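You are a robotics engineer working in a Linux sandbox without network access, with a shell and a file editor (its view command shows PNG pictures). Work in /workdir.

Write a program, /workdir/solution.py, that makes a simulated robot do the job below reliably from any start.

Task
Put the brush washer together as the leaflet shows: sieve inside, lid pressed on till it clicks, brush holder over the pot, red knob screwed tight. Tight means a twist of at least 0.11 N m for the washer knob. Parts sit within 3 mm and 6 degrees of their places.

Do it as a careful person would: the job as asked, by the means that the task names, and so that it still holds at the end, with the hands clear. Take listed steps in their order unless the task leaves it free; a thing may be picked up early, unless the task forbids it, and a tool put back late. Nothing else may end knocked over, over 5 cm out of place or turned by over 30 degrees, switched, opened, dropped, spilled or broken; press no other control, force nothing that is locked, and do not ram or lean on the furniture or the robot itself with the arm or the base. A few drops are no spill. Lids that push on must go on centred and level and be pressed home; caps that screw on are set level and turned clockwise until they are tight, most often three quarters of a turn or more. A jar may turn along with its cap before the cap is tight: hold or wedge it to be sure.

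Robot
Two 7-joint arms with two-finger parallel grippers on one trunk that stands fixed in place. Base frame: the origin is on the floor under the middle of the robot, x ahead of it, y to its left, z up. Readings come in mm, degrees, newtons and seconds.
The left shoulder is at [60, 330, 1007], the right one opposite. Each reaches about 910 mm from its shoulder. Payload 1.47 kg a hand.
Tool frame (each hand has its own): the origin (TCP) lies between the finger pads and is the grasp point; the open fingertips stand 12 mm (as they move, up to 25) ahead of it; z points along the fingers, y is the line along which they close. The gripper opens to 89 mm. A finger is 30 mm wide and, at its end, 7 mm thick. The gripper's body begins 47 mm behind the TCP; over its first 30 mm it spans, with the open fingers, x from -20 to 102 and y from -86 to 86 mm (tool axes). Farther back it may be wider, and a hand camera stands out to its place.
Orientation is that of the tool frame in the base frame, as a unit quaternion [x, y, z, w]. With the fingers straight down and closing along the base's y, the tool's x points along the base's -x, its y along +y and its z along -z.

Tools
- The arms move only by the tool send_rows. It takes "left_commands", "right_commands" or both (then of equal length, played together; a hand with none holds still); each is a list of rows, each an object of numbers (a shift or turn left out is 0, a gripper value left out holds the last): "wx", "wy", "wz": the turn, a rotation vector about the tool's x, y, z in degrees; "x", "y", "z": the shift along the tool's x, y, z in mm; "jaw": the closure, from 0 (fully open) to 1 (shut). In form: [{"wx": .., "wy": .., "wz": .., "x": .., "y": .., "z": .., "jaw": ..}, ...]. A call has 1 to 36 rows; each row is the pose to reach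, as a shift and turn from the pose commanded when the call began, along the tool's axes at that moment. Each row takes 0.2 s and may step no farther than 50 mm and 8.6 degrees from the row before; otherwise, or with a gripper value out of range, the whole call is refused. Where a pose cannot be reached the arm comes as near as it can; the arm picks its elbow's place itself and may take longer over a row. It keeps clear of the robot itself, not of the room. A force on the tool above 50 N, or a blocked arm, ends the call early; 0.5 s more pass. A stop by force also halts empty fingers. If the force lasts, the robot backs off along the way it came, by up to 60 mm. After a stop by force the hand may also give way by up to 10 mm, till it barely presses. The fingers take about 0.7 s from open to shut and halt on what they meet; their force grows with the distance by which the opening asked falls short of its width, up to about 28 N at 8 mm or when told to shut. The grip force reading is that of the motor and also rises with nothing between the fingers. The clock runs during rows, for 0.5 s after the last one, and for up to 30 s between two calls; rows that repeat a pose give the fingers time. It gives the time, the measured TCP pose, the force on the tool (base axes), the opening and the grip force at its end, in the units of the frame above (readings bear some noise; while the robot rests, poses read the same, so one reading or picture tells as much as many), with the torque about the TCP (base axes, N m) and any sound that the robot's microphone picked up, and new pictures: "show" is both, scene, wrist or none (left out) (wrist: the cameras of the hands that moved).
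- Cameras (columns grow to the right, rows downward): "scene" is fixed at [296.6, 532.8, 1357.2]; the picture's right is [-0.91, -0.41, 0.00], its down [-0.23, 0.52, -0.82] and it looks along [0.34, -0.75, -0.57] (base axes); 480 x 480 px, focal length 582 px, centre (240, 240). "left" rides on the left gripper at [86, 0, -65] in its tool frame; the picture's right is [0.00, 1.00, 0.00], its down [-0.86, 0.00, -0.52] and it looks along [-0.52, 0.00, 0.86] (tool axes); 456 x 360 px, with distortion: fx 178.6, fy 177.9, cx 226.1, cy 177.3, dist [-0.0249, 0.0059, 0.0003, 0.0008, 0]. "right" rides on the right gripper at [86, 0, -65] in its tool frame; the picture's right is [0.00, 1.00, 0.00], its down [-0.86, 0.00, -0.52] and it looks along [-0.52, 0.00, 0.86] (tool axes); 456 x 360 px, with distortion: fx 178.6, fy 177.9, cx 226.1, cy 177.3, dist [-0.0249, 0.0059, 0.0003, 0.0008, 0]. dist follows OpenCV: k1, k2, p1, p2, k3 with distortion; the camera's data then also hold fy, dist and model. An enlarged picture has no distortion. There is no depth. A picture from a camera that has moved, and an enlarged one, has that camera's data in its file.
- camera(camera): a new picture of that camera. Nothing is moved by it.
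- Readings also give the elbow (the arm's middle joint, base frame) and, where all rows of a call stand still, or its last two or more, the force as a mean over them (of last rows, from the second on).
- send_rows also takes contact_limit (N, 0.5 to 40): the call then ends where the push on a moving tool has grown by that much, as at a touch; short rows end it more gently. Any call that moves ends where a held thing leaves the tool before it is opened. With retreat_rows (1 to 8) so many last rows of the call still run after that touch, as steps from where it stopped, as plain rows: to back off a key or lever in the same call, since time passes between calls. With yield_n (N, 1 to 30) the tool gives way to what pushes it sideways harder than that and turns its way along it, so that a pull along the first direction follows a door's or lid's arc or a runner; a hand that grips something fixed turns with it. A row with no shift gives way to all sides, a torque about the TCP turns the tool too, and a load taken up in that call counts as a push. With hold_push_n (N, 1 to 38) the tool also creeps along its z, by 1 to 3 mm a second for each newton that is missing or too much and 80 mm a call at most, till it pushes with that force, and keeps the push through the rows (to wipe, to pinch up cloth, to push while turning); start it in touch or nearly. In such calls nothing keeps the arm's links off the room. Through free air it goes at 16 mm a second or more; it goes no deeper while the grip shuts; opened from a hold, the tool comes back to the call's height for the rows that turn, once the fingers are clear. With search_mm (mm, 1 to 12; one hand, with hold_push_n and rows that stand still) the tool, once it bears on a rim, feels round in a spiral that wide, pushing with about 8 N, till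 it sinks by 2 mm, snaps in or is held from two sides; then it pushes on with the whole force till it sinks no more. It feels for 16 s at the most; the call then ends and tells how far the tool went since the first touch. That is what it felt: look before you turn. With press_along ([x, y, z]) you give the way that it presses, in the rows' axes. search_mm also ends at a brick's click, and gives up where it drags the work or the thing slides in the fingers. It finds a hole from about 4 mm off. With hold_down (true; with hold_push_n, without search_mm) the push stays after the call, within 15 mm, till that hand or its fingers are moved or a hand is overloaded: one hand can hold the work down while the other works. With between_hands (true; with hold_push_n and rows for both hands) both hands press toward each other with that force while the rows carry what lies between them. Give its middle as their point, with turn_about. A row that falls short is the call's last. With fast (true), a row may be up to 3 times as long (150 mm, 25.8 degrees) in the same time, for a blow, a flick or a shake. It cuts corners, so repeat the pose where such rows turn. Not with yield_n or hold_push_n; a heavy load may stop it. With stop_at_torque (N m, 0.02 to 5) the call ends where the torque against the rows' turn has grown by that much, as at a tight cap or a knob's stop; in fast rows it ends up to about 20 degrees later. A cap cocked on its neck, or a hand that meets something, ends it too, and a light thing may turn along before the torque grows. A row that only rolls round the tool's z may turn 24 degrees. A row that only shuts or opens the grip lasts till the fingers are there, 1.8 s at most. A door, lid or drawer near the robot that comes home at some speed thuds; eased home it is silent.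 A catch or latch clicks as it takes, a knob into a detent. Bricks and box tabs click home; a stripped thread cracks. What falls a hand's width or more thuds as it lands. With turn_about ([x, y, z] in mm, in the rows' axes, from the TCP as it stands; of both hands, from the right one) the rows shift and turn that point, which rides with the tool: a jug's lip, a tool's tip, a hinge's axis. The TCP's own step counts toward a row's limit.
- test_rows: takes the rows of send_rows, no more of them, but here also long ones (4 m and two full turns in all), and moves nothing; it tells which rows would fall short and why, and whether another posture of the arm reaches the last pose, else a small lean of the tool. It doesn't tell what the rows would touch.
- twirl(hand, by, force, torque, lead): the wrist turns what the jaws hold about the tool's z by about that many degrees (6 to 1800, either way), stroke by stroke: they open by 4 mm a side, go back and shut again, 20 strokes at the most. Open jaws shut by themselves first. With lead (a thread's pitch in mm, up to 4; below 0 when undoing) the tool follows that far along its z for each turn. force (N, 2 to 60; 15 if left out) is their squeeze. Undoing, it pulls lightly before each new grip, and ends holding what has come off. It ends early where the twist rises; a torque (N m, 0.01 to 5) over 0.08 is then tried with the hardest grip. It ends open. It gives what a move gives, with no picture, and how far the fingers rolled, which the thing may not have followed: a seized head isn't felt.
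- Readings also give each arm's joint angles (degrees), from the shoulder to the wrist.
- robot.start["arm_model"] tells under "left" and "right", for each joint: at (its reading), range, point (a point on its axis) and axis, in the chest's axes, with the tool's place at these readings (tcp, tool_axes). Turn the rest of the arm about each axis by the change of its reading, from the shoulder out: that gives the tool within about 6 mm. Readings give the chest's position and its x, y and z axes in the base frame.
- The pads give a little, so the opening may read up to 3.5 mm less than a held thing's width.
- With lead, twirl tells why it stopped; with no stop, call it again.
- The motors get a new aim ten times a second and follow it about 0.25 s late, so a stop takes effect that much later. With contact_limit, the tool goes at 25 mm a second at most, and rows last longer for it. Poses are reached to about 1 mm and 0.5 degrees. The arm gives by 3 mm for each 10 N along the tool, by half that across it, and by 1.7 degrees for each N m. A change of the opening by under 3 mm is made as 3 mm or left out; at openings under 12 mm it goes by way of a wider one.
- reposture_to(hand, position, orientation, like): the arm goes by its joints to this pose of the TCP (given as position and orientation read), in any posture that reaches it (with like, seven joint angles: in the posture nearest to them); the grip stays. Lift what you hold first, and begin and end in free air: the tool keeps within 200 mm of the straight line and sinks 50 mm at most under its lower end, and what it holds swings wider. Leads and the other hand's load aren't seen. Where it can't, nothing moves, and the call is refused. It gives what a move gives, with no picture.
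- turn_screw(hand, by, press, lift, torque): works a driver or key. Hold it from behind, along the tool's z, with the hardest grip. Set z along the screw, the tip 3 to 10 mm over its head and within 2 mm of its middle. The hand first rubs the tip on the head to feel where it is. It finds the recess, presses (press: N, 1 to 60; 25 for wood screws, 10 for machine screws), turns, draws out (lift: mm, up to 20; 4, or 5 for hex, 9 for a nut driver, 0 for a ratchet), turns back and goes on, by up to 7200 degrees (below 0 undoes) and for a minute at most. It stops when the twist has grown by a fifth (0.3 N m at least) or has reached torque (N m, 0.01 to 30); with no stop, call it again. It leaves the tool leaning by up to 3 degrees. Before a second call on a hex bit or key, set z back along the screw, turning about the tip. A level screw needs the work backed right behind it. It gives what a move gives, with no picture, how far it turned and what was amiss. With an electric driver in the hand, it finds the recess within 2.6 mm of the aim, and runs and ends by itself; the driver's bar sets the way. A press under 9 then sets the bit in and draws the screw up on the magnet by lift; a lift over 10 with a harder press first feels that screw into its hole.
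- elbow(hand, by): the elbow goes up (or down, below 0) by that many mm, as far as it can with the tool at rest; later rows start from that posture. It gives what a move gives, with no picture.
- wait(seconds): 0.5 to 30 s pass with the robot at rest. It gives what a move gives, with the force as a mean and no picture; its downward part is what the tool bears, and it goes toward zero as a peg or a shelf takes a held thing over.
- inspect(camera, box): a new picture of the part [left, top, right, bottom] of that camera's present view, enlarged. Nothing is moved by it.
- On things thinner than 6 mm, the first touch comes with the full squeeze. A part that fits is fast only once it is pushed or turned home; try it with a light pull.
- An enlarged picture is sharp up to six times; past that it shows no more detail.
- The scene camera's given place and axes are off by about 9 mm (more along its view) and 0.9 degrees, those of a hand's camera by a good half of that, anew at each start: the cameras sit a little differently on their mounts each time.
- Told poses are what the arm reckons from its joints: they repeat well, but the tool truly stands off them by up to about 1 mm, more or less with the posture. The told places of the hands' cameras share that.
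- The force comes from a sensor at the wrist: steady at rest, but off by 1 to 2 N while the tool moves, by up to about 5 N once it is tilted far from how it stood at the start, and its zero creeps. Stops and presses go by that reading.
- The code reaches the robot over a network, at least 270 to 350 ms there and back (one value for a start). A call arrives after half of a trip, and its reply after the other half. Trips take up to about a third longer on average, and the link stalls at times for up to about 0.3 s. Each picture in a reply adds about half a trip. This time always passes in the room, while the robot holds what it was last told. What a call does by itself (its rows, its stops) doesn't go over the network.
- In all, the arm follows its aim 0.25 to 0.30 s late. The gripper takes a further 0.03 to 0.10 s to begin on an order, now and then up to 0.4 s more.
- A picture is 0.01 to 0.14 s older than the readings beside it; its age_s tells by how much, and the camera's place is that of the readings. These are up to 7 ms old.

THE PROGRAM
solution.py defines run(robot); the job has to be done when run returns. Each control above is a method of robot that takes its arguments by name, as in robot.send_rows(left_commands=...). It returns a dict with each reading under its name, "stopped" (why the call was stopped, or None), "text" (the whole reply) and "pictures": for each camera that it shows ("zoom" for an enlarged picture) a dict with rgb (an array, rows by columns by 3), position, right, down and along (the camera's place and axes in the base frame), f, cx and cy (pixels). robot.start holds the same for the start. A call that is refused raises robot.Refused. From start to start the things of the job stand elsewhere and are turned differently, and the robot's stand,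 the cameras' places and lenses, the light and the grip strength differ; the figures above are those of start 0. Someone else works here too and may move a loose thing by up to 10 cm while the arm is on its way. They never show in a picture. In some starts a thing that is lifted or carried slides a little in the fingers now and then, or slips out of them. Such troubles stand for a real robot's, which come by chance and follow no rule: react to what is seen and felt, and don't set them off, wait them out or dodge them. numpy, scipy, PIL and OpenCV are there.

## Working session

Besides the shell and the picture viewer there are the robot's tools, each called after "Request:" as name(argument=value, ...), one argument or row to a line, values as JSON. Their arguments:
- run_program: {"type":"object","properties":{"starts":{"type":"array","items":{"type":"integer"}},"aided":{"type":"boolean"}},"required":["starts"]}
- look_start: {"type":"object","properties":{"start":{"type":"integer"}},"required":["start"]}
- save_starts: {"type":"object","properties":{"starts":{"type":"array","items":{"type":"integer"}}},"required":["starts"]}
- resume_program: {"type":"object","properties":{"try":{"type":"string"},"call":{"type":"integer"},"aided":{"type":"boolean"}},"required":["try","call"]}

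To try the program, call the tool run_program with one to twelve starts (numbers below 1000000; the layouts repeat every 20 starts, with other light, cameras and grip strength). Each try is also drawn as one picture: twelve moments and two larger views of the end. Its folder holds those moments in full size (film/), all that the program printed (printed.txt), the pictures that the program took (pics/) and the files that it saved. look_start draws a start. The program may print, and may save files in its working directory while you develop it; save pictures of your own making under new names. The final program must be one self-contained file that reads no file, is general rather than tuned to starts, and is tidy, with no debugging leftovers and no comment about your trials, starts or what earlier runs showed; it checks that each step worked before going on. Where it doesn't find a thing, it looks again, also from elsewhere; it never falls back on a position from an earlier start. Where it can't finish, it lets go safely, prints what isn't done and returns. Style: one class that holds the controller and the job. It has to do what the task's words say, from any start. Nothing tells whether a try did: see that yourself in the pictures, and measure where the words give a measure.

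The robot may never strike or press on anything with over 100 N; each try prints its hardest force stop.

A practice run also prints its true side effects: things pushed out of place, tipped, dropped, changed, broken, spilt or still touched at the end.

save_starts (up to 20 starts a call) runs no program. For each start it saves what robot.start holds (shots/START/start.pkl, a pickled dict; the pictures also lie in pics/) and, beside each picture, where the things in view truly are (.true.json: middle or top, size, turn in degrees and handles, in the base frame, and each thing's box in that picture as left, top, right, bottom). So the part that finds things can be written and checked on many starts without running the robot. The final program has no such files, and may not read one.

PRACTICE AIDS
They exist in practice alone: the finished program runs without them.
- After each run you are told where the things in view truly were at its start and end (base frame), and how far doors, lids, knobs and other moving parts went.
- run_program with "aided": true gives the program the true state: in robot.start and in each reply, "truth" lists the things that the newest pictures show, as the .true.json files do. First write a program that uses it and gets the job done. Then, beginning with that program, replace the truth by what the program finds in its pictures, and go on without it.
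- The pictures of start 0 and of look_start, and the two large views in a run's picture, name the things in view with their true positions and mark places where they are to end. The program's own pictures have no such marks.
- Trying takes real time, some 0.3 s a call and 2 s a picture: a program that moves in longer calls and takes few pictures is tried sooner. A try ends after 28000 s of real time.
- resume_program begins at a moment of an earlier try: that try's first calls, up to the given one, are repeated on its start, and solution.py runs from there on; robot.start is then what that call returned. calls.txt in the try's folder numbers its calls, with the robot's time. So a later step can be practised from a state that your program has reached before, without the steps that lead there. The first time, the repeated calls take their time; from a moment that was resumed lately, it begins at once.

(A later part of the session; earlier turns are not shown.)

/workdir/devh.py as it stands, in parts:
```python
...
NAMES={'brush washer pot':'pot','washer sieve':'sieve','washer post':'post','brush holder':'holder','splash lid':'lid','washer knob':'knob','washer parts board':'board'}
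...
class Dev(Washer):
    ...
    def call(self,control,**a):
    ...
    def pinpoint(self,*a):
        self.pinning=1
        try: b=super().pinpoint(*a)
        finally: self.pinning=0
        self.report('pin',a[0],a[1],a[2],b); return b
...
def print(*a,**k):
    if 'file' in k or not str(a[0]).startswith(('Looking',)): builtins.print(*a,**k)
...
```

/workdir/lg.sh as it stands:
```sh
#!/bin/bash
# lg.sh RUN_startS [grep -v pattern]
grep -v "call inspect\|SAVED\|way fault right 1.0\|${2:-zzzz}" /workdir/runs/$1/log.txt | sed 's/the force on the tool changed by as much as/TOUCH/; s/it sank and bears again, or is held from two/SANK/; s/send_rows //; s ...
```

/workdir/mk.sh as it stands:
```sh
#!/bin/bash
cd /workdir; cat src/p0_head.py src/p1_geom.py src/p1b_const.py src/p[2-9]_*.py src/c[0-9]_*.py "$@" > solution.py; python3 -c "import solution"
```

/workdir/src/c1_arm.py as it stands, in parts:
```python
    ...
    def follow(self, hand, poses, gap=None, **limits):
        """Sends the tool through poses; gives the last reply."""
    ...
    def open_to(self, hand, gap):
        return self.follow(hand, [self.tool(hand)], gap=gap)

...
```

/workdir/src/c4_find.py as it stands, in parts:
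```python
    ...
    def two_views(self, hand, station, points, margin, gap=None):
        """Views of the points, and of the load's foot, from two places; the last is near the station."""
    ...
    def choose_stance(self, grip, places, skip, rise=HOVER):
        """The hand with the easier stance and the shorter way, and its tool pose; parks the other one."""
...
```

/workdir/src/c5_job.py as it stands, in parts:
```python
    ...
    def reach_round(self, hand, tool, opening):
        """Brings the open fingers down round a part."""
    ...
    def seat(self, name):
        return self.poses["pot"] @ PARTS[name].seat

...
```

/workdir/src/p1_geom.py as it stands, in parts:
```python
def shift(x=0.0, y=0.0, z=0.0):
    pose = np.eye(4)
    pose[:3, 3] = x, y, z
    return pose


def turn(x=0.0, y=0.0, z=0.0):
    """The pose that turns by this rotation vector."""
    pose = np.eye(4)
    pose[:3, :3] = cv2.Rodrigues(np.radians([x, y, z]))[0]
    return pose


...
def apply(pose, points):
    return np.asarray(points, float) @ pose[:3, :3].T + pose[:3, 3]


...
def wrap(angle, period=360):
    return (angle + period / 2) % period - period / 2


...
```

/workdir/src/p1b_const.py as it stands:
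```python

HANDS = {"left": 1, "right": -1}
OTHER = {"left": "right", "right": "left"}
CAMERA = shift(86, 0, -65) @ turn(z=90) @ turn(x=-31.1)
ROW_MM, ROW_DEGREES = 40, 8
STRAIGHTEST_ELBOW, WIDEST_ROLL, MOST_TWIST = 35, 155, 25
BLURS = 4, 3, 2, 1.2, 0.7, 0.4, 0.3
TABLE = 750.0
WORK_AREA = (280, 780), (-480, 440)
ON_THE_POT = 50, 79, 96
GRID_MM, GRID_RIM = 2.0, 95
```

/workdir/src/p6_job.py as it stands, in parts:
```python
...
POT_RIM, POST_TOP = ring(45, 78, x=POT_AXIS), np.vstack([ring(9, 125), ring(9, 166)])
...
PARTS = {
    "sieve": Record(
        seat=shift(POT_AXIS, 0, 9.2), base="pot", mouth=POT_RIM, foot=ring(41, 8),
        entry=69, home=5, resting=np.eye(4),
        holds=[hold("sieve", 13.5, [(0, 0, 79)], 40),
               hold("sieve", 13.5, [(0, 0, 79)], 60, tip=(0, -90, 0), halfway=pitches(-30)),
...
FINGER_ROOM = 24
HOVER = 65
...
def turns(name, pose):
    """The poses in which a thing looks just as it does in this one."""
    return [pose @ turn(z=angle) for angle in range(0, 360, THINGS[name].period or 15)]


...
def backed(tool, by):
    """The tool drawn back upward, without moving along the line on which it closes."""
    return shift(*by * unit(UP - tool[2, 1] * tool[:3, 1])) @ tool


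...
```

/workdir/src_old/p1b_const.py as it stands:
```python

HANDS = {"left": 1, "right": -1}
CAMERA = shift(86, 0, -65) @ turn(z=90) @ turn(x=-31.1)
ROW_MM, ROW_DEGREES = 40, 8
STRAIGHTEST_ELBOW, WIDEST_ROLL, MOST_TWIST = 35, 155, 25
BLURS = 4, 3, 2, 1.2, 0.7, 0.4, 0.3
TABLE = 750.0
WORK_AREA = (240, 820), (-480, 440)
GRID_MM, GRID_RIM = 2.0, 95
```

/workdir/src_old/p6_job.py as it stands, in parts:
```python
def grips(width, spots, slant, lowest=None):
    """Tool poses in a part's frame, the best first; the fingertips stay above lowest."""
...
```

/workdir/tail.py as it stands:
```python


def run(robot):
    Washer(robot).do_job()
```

View /workdir/runs/040_start155/film.png

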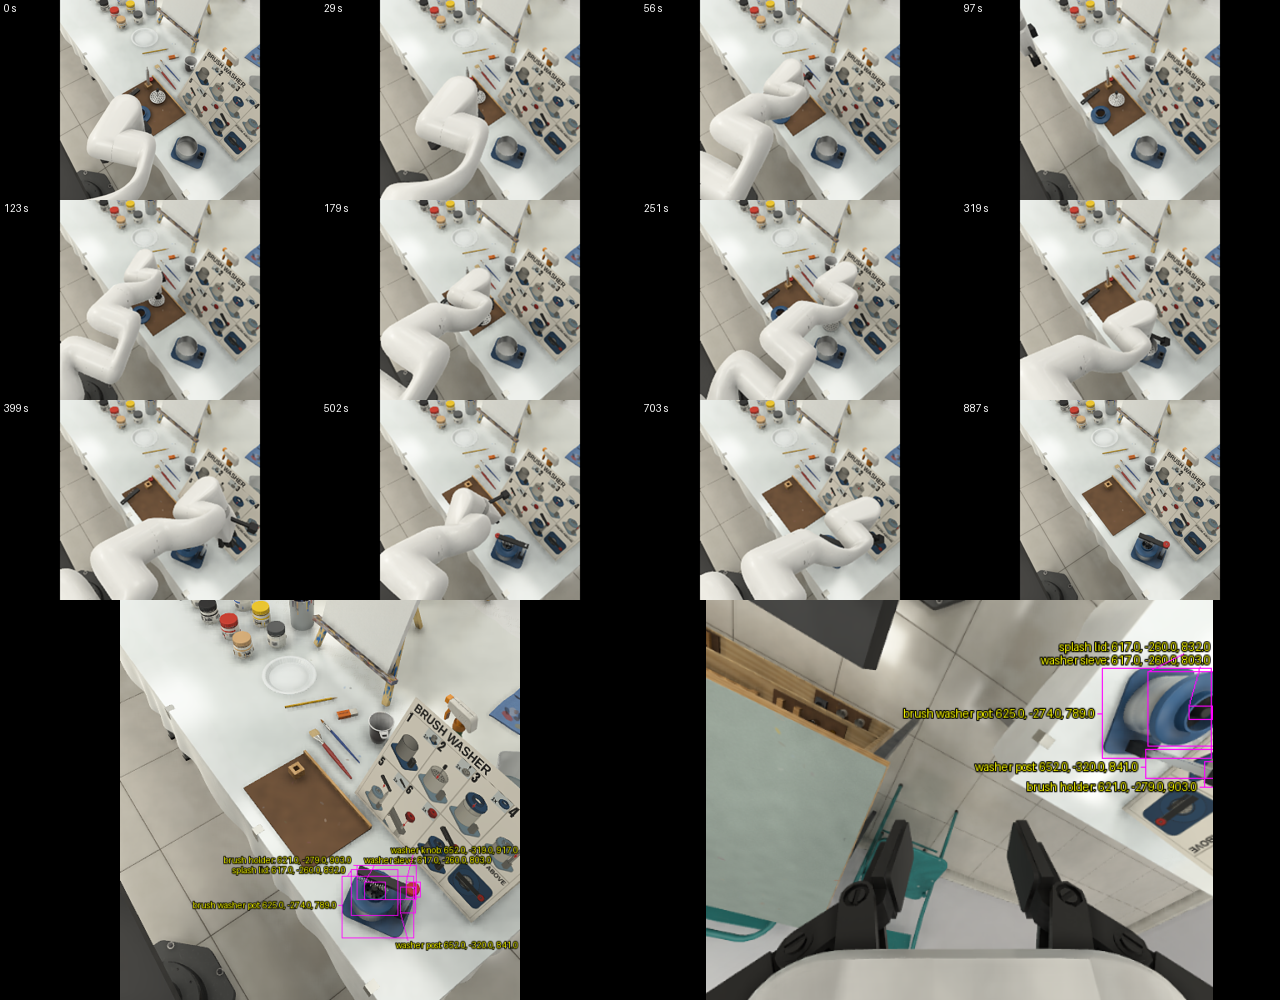

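```bash
cd /workdir && cat > e11.py <<'EOF'
RESUME='/workdir/runs/040_start148/state_before_tighten.pkl'
def run(robot):
    w=Dev(robot); w.poses['knob']=w.seat('knob'); w.poses['holder']=w.seat('holder')
    grip=PARTS['knob'].holds[0].grips[0]; opening=grip.width+FINGER_ROOM
    place=shift(*apply(w.poses['post'],(0,0,160))[:2],w.seat('knob')[2,3])
    hand,tool=w.choose_stance(grip,turns('knob',shift(z=3)@place),['knob','post'])
    views=w.two_views(hand,backed(tool,HOVER-20),apply(w.seat('post'),POST_TOP),16,opening)
    found=w.pinpoint('knob',views,[w.poses['knob']],[3,3,2,1,1,1]); tool[:2,3]=apply(found.pose,(0,0,7))[:2]
    w.reach_round(hand,tool,opening)
    m0=w.call('wait',seconds=1)[hand+'_moment']
    w.open_to(hand,0); start=w.tool(hand)
    for a in list(range(0,26,2))+list(range(22,-50,-4)):
        w.follow(hand,[start@turn(z=a)]*3); r=w.call('wait',seconds=.5)
        w.call('camera',camera=hand); w.call('camera',camera='scene')
        T={NAMES.get(t['name']):t for t in w.all_truth.values()}
        print(a,'Mz %.3f'%(r[hand+'_moment'][2]-m0[2]),'knob',T['knob']['yaw'],'post',T['post']['yaw'],'pot',T['pot']['yaw'],'rel',wrap(T['knob']['yaw']-T['post']['yaw']))
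        if abs(r[hand+'_moment'][2]-m0[2])>.3 and a>0: break
    w.open_to(hand,opening)
EOF
./mk.sh devh.py e11.py
```

```text
(no output)
```

Request:
resume_program(
  try="040_start148",
  call=225,
  aided=true,
)

```text
start 148: the program ran to its end; ended at 636 s after 59 calls; force stops 0; side effects: none; picture: runs/041_start148/film.png
truly, at the start (base frame, mm): brush washer pot middle [520.0, -184.0, 789.0], turned -179.0 degrees; washer sieve middle [571.0, 148.0, 800.0], turned -96.0 degrees; washer post middle [582.0, 235.0, 839.0], turned -96.0 degrees; brush holder middle [432.0, 193.0, 761.0], turned -85.0 degrees; splash lid middle [476.0, 4.0, 770.0], turned 87.0 degrees; washer knob middle [584.0, 74.0, 763.0], turned 107.0 degrees; brush washer leaflet middle [771.0, -142.0, 883.0], turned -89.0 degrees; washer parts board middle [532.0, 140.0, 765.0], turned -96.0 degrees
truly, at the end (base frame, mm): brush washer pot middle [520.0, -183.0, 789.0], turned 179.0 degrees; washer sieve middle [536.0, -183.0, 803.0], turned -112.0 degrees; washer post middle [467.0, -182.0, 841.0], turned 179.0 degrees; brush holder middle [519.0, -177.0, 903.0], turned 180.0 degrees; splash lid middle [536.0, -183.0, 832.0], turned 62.0 degrees; washer knob middle [468.0, -182.0, 917.0], turned 60.0 degrees; brush washer leaflet middle [771.0, -142.0, 883.0], turned -89.0 degrees; washer parts board middle [532.0, 140.0, 765.0], turned -96.0 degrees
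truly, parts that move: water mister trigger turns from 0 (shut) to 20 (open) degrees: -0 at the start, -0 to -0 on the way, -0 at the end
0 Mz 0.010 knob 69.0 post -179.0 pot -179.0 rel -112.0
2 Mz 0.100 knob 67.0 post 179.0 pot -179.0 rel -112.0
4 Mz 0.080 knob 68.0 post 179.0 pot -179.0 rel -111.0
6 Mz 0.080 knob 66.0 post 178.0 pot -179.0 rel -112.0
8 Mz 0.160 knob 65.0 post 178.0 pot -179.0 rel -113.0
10 Mz 0.190 knob 65.0 post 177.0 pot -179.0 rel -112.0
12 Mz 0.210 knob 64.0 post 177.0 pot -179.0 rel -113.0
14 Mz 0.240 knob 62.0 post 177.0 pot -180.0 rel -115.0
16 Mz 0.220 knob 61.0 post 177.0 pot -180.0 rel -116.0
18 Mz 0.280 knob 59.0 post 176.0 pot 180.0 rel -117.0
20 Mz 0.280 knob 58.0 post 176.0 pot 179.0 rel -118.0
22 Mz 0.300 knob 56.0 post 176.0 pot 179.0 rel -120.0
```

```bash
cd /workdir && W=170 ./lg.sh 036_start142 'survey\|way fault' | sed -n '8,90p'
```

```text
[23 t42] SETBACK the sieve has slipped joints [29.3, -20.6, -11.3, 140.9, -4.2, 58.6, -87.8] [3.6, -33.5, -21.8, 129.3, -12.0, 82.6, -133.2]
[25 t44] call right {'heard': 'thud, thud'} F [0.2, 0.0, 0.0] at 405.1,-222.2,945.5 y108.7 l179.4 gap 0.0 h 97.5
[35 t55] recognise sieve f4 score 0.47 rank 0.45 446.9,-240.2,829.0 y-0.5 l6.8 ERR [-64.06 499.35 828.73] yaw 0.0 tilt 0 12s
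[40 t82] measure sieve f5 score 0.13 n151 454.5,-240.8,759.6 y91.4 l0.0 moved [ 0.9 -1.4 0.4 -0. -0. -0. ] ERR [-51.52 497.26 759.61] yaw 0.0 tilt 0
[40 t82] recognise sieve NONE 6s
[44 t91] measure sieve f6 score 0.08 n139 455.6,-241.4,759.7 y91.4 l0.7 moved [ 2. -2.1 0.5 0.3 0.6 -0. ] ERR [-49.97 496.32 759.69] yaw -0.0 tilt 0
[44 t91] recognise sieve NONE 4s
[48 t100] measure sieve f7 score 0.00 n0 453.6,-239.3,759.2 y91.4 l0.0 moved [0. 0. 0. 0. 0. 0.] ERR [-52.39 498.66 759.2 ] yaw -0.0 tilt 0
[48 t100] recognise sieve NONE 4s
[52 t110] measure sieve f8 score 0.00 n0 453.6,-239.3,759.2 y91.4 l0.0 moved [0. 0. 0. 0. 0. 0.] ERR [-52.39 498.66 759.2 ] yaw -0.0 tilt 0
[52 t110] recognise sieve NONE 4s
[52 t110] SETBACK the sieve is not to be found joints [22.1, -13.3, -30.5, 146.4, -9.6, 45.2, -120.9] [3.5, -34.1, -22.1, 130.1, -11.9, 81.9, -133.2]
[54 t117] call reposture_to right F [0.2, 0.1, 0.6] at 422.1,-383.5,936.0 y119.9 l179.6 gap 88.8
[62 t122] recognise sieve f9 score 0.46 rank 0.44 370.5,-207.5,835.8 y-116.9 l13.1 ERR [-139.25 521.3 834.71] yaw -0.0 tilt 0 8s
[67 t147] measure sieve f10 score 0.21 n149 360.5,-218.8,759.4 y90.0 l0.8 moved [-3.6 -2. 0.2 0.3 -0.7 0. ] ERR [-146.02 518.98 759.41] yaw -0.0 tilt 0
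[67 t147] recognise sieve f11 score 0.51 rank 0.47 363.7,-214.6,820.9 y95.6 l15.2 ERR [-139.15 534.53 819.37] yaw 0.0 tilt 0 4s
[67 t147] plan sieve right cost 2 take 369.7,-193.3,902.2 y110.9 l164.8 put 364.1,-216.8,843.5 y90.0 l180.0 0.1s
[70 t156] call reposture_to right F [-0.1, -0.2, 0.0] at 315.5,-190.1,966.1 y111.0 l164.6 gap 37.2
[72 t157] measure sieve f12 score 0.14 n367 363.1,-212.0,819.6 y95.2 l11.0 moved [-0.6 2.6 -1.3 4.1 -1.3 -0. ] ERR [-140.65 534.09 818.81] yaw -0.0 tilt 0
[72 t157] pin sieve f13 score 0.19 n117 364.1,-203.6,750.0 y94.9 l0.0 moved [-1.2 0.4 -0. 0. -0. 0. ] ERR [-141.94 534.35 749.99] yaw 0.0 tilt 0
[72 t157] SETBACK the sieve is not where it was joints [33.0, -14.4, -2.2, 131.0, -11.5, 74.9, -75.1] [3.3, -33.4, -21.8, 129.6, -11.7, 82.1, -133.9]
[80 t165] recognise sieve f14 score 0.52 rank 0.44 363.0,-218.0,840.3 y60.9 l12.6 ERR [-138.78 528.66 839.27] yaw 0.0 tilt 0 7s
[85 t188] measure sieve f15 score 0.27 n161 359.5,-216.9,759.3 y90.0 l1.5 moved [-4.7 -0. 0.1 -0.3 -1.5 0. ] ERR [-147.62 521.33 759.32] yaw -0.0 tilt 0
[85 t188] recognise sieve NONE 4s
[89 t196] measure sieve f16 score 0.16 n118 363.4,-214.1,759.0 y90.0 l0.5 moved [-0.8 2.8 -0.2 -0.4 -0.1 -0. ] ERR [-142.68 524.23 758.99] yaw 0.0 tilt 0
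[89 t196] recognise sieve NONE 3s
[93 t205] measure sieve f17 score 0.00 n0 364.2,-216.9,759.2 y90.0 l0.0 moved [0. 0. 0. 0. 0. 0.] ERR [-141.8 521.12 759.2 ] yaw 0.0 tilt 0
[93 t205] recognise sieve NONE 4s
[97 t215] measure sieve f18 score 0.00 n0 364.2,-216.9,759.2 y90.0 l0.0 moved [0. 0. 0. 0. 0. 0.] ERR [-141.8 521.12 759.2 ] yaw 0.0 tilt 0
[97 t215] recognise sieve f19 score 0.48 rank 0.46 330.8,-426.6,776.5 y-93.8 l43.5 ERR [-175.8 281.08 764.4 ] yaw -0.0 tilt 0 4s
[97 t215] plan sieve right cost 13 take 329.6,-484.6,838.9 y48.2 l136.5 put 364.2,-216.9,843.5 y105.0 l180.0 0.2s
[98 t221] call reposture_to right F [-0.1, -0.2, 0.0] at 424.8,-383.0,870.1 y120.0 l179.8 gap 88.8
[101 t226] call reposture_to right F [0.1, 0.0, 0.5] at 372.4,-554.8,899.1 y48.1 l136.5 gap 37.6
[103 t227] measure sieve f20 score 0.12 n367 333.8,-429.4,783.0 y-94.5 l43.1 moved [ 3. -2.7 5.2 -0.4 1.8 1. ] ERR [-171.32 278.57 771.09] yaw -0.0 tilt 0
[103 t227] pin sieve f21 score 0.14 n351 327.1,-457.0,750.0 y-92.8 l0.0 moved [-7.6 2.1 0. -0. 0. -0. ] ERR [-178.9 280.97 750.03] yaw 0.0 tilt 0
[103 t227] SETBACK the sieve is not where it was joints [-48.4, 4.2, -0.3, 127.8, 27.8, 83.8, -117.8] [3.1, -33.2, -21.6, 129.5, -11.6, 82.0, -134.0]
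[112 t240] recognise sieve f22 score 0.55 rank 0.52 363.0,-218.3,848.0 y-139.8 l35.6 ERR [-162.14 502.7 839.76] yaw -0.0 tilt 0 8s
[116 t267] call reposture_to right F [0.0, -0.5, -0.1] at 402.4,-219.3,919.4 y119.8 l179.9 gap 88.8
[118 t269] measure sieve f23 score 0.15 n149 362.0,-218.4,759.5 y89.9 l0.5 moved [-1.6 -1.7 0.3 0.4 -0.3 -0. ] ERR [-144.22 519.27 759.53] yaw 0.0 tilt 0
[118 t269] recognise sieve NONE 4s
[122 t278] measure sieve f24 score 0.16 n120 363.3,-213.1,758.7 y89.9 l0.6 moved [-0.3 3.6 -0.5 -0.6 -0.2 0. ] ERR [-142.85 525.34 758.73] yaw 0.0 tilt 0
[122 t278] recognise sieve NONE 4s
[126 t287] measure sieve f25 score 0.00 n0 363.6,-216.7,759.2 y89.9 l0.0 moved [0. 0. 0. 0. 0. 0.] ERR [-142.41 521.32 759.2 ] yaw 0.0 tilt 0
[126 t287] recognise sieve NONE 5s
[130 t297] measure sieve f26 score 0.00 n0 363.6,-216.7,759.2 y89.9 l0.0 moved [0. 0. 0. 0. 0. 0.] ERR [-142.41 521.32 759.2 ] yaw 0.0 tilt 0
[130 t297] recognise sieve f27 score 0.51 rank 0.47 401.5,-425.0,774.8 y-80.2 l37.0 ERR [-105.27 286.53 765.94] yaw 0.0 tilt 0 4s
[130 t297] plan sieve right cost 5 take 400.0,-475.7,842.1 y62.9 l143.0 put 363.6,-216.7,843.5 y104.9 l180.0 0.1s
[133 t307] call reposture_to right F [0.3, 0.2, 0.3] at 440.6,-537.7,905.9 y62.6 l143.1 gap 37.2
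[135 t309] measure sieve f28 score 0.10 n378 405.8,-416.5,779.4 y-76.3 l46.0 moved [ 4.2 8.5 4.6 8.3 -6.3 -2.8] ERR [-106.06 290.38 765.97] yaw -0.0 tilt 0
[135 t309] pin sieve f29 score 0.08 n450 409.0,-406.4,790.3 y76.6 l90.0 moved [ 1.8 -2. 0.1 -0. 0. -2.5] ERR [-106.22 288.62 746.27] yaw -0.0 tilt 0
[135 t309] SETBACK the sieve is not where it was joints [-40.3, 4.8, 0.5, 124.5, 29.5, 77.3, -120.6] [1.1, -33.0, -20.0, 129.5, -10.8, 82.3, -134.4]
[144 t318] recognise sieve f30 score 0.57 rank 0.47 368.2,-211.5,836.8 y0.3 l3.4 ERR [-138.2 523.91 836.75] yaw -0.0 tilt 0 8s
[148 t342] call reposture_to right F [-0.1, -0.3, 0.1] at 334.1,-205.4,959.1 y120.3 l179.5 gap 88.8
[150 t344] measure sieve f31 score 0.21 n150 360.2,-216.8,759.1 y90.0 l0.7 moved [-3.8 0.7 -0.1 0.1 -0.7 -0. ] ERR [-146.29 521.2 759.11] yaw 0.0 tilt 0
[150 t344] recognise sieve f32 score 0.49 rank 0.44 363.5,-215.0,821.9 y128.1 l26.6 ERR [-154.74 538.41 817.22] yaw 0.0 tilt 0 4s
[150 t344] plan sieve right cost 3 take 340.1,-185.5,897.2 y111.4 l153.4 put 364.0,-217.5,843.5 y75.0 l180.0 0.1s
[154 t352] measure sieve f33 score 0.14 n369 359.5,-206.7,817.3 y128.1 l18.6 moved [-4. 8.3 -4.5 6.6 4.6 0.1] ERR [-155.49 542.03 815.05] yaw -0.0 tilt 0
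[154 t352] pin sieve f34 score 0.13 n112 351.4,-199.9,750.1 y128.2 l0.1 moved [ 0.8 -3.8 0.1 -0. 0.1 -0. ] ERR [-154.6 538.09 750.06] yaw -0.0 tilt 0
[154 t352] SETBACK the sieve is not where it was joints [25.4, -33.4, 17.9, 150.1, -18.8, 64.2, -63.8] [1.0, -32.9, -19.8, 129.5, -10.8, 81.9, -134.6]
[162 t360] recognise sieve f35 score 0.57 rank 0.39 368.7,-215.8,853.1 y-157.2 l25.2 ERR [-155.73 518.6 848.95] yaw -0.0 tilt 0 7s
[167 t385] measure sieve f36 score 0.15 n150 360.5,-218.9,759.5 y90.0 l0.7 moved [-3.5 -2. 0.3 0.4 -0.6 -0. ] ERR [-145.92 518.81 759.53] yaw -0.0 tilt 0
[167 t385] recognise sieve f37 score 0.49 rank 0.46 363.6,-214.9,820.0 y117.4 l12.8 ERR [-144.14 532.72 818.93] yaw 0.0 tilt 0 4s
[167 t385] plan sieve right cost 2 take 360.3,-196.5,902.2 y117.4 l167.2 put 364.0,-216.9,843.5 y90.0 l180.0 0.1s
[171 t392] measure sieve f38 score 0.19 n369 362.8,-212.4,819.1 y117.0 l6.8 moved [-0.8 2.5 -0.9 6.2 0.1 0. ] ERR [-144.86 530.55 818.83] yaw 0.0 tilt 0
[171 t392] pin sieve f39 score 0.22 n114 361.4,-209.4,750.0 y116.9 l0.0 moved [ 0.2 -1.9 0. 0. 0. -0. ] ERR [-144.61 528.61 750.03] yaw -0.0 tilt 0
[171 t392] SETBACK the sieve is not where it was joints [25.4, -22.7, 5.6, 139.1, -10.4, 68.8, -82.4] [1.2, -33.2, -20.2, 129.9, -10.7, 81.7, -134.5]
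[179 t403] recognise sieve f40 score 0.61 rank 0.58 363.4,-218.8,848.5 y-145.1 l36.6 ERR [-163.4 503.33 839.82] yaw -0.0 tilt 0 8s
[184 t430] measure sieve f41 score 0.13 n150 362.1,-218.2,759.3 y89.9 l0.4 moved [-1.7 -1.4 0.1 0.4 -0.1 -0. ] ERR [-143.97 519.51 759.26] yaw -0.0 tilt 0
[184 t430] recognise sieve NONE 4s
[188 t438] measure sieve f42 score 0.12 n117 363.3,-213.3,759.0 y89.9 l0.5 moved [-0.6 3.4 -0.2 -0.5 -0.1 -0. ] ERR [-142.81 525.02 759. ] yaw -0.0 tilt 0
[188 t438] recognise sieve NONE 4s
[192 t447] measure sieve f43 score 0.00 n0 363.9,-216.8,759.2 y89.9 l0.0 moved [0. 0. 0. 0. 0. 0.] ERR [-142.13 521.24 759.2 ] yaw 0.0 tilt 0
[192 t447] recognise sieve NONE 4s
[196 t456] measure sieve f44 score 0.00 n0 363.9,-216.8,759.2 y89.9 l0.0 moved [0. 0. 0. 0. 0. 0.] ERR [-142.13 521.24 759.2 ] yaw 0.0 tilt 0
[196 t456] recognise sieve NONE 4s
[196 t456] SETBACK the sieve is not to be found joints [11.7, -12.3, -20.1, 146.7, -5.8, 44.9, -123.8] [1.8, -33.3, -20.6, 130.0, -11.0, 81.8, -134.2]
[197 t462] GAVE UP
[197 t462] END [] False
```

```bash
cd /workdir && ./mk.sh tail.py && cp solution.py keep/sol_ctx8_a.py && for n in 100 105 110 115; do echo $n $(awk -v n=$n 'length>n' solution.py | wc -l); done; python3 - <<'EOF'
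import ast,re
s=open('solution.py').read(); t=ast.parse(s)
names=[n.name for n in ast.walk(t) if isinstance(n,ast.FunctionDef)]
for n in t.body:
    if isinstance(n,ast.Assign):
        names+=[x.id for x in ast.walk(n.targets[0]) if isinstance(x,ast.Name)]
print('single use',[n for n in names if len(re.findall(r'\b'+n+r'\b',s))<2])
print('long',[(n.name,n.end_lineno-n.lineno+1) for n in ast.walk(t) if isinstance(n,ast.FunctionDef) and n.end_lineno-n.lineno>26])
print('no doc',[n.name for n in ast.walk(t) if isinstance(n,ast.FunctionDef) and not ast.get_docstring(n) and n.end_lineno-n.lineno>5])
EOF
python3 -m pyflakes solution.py 2>&1 | head; python3 -m pycodestyle --version; python3 -m black --version
```

```text
100 86
105 34
110 14
115 2
single use ['run', '__init__']
long [('fit', 46), ('candidates', 44), ('plan', 31), ('check_load', 46)]
no doc ['mean_of', '__init__', 'pick_up', 'do_job', 'ranked']
python3.13: No module named pyflakes
python3.13: No module named pycodestyle
python3.13: No module named black
```

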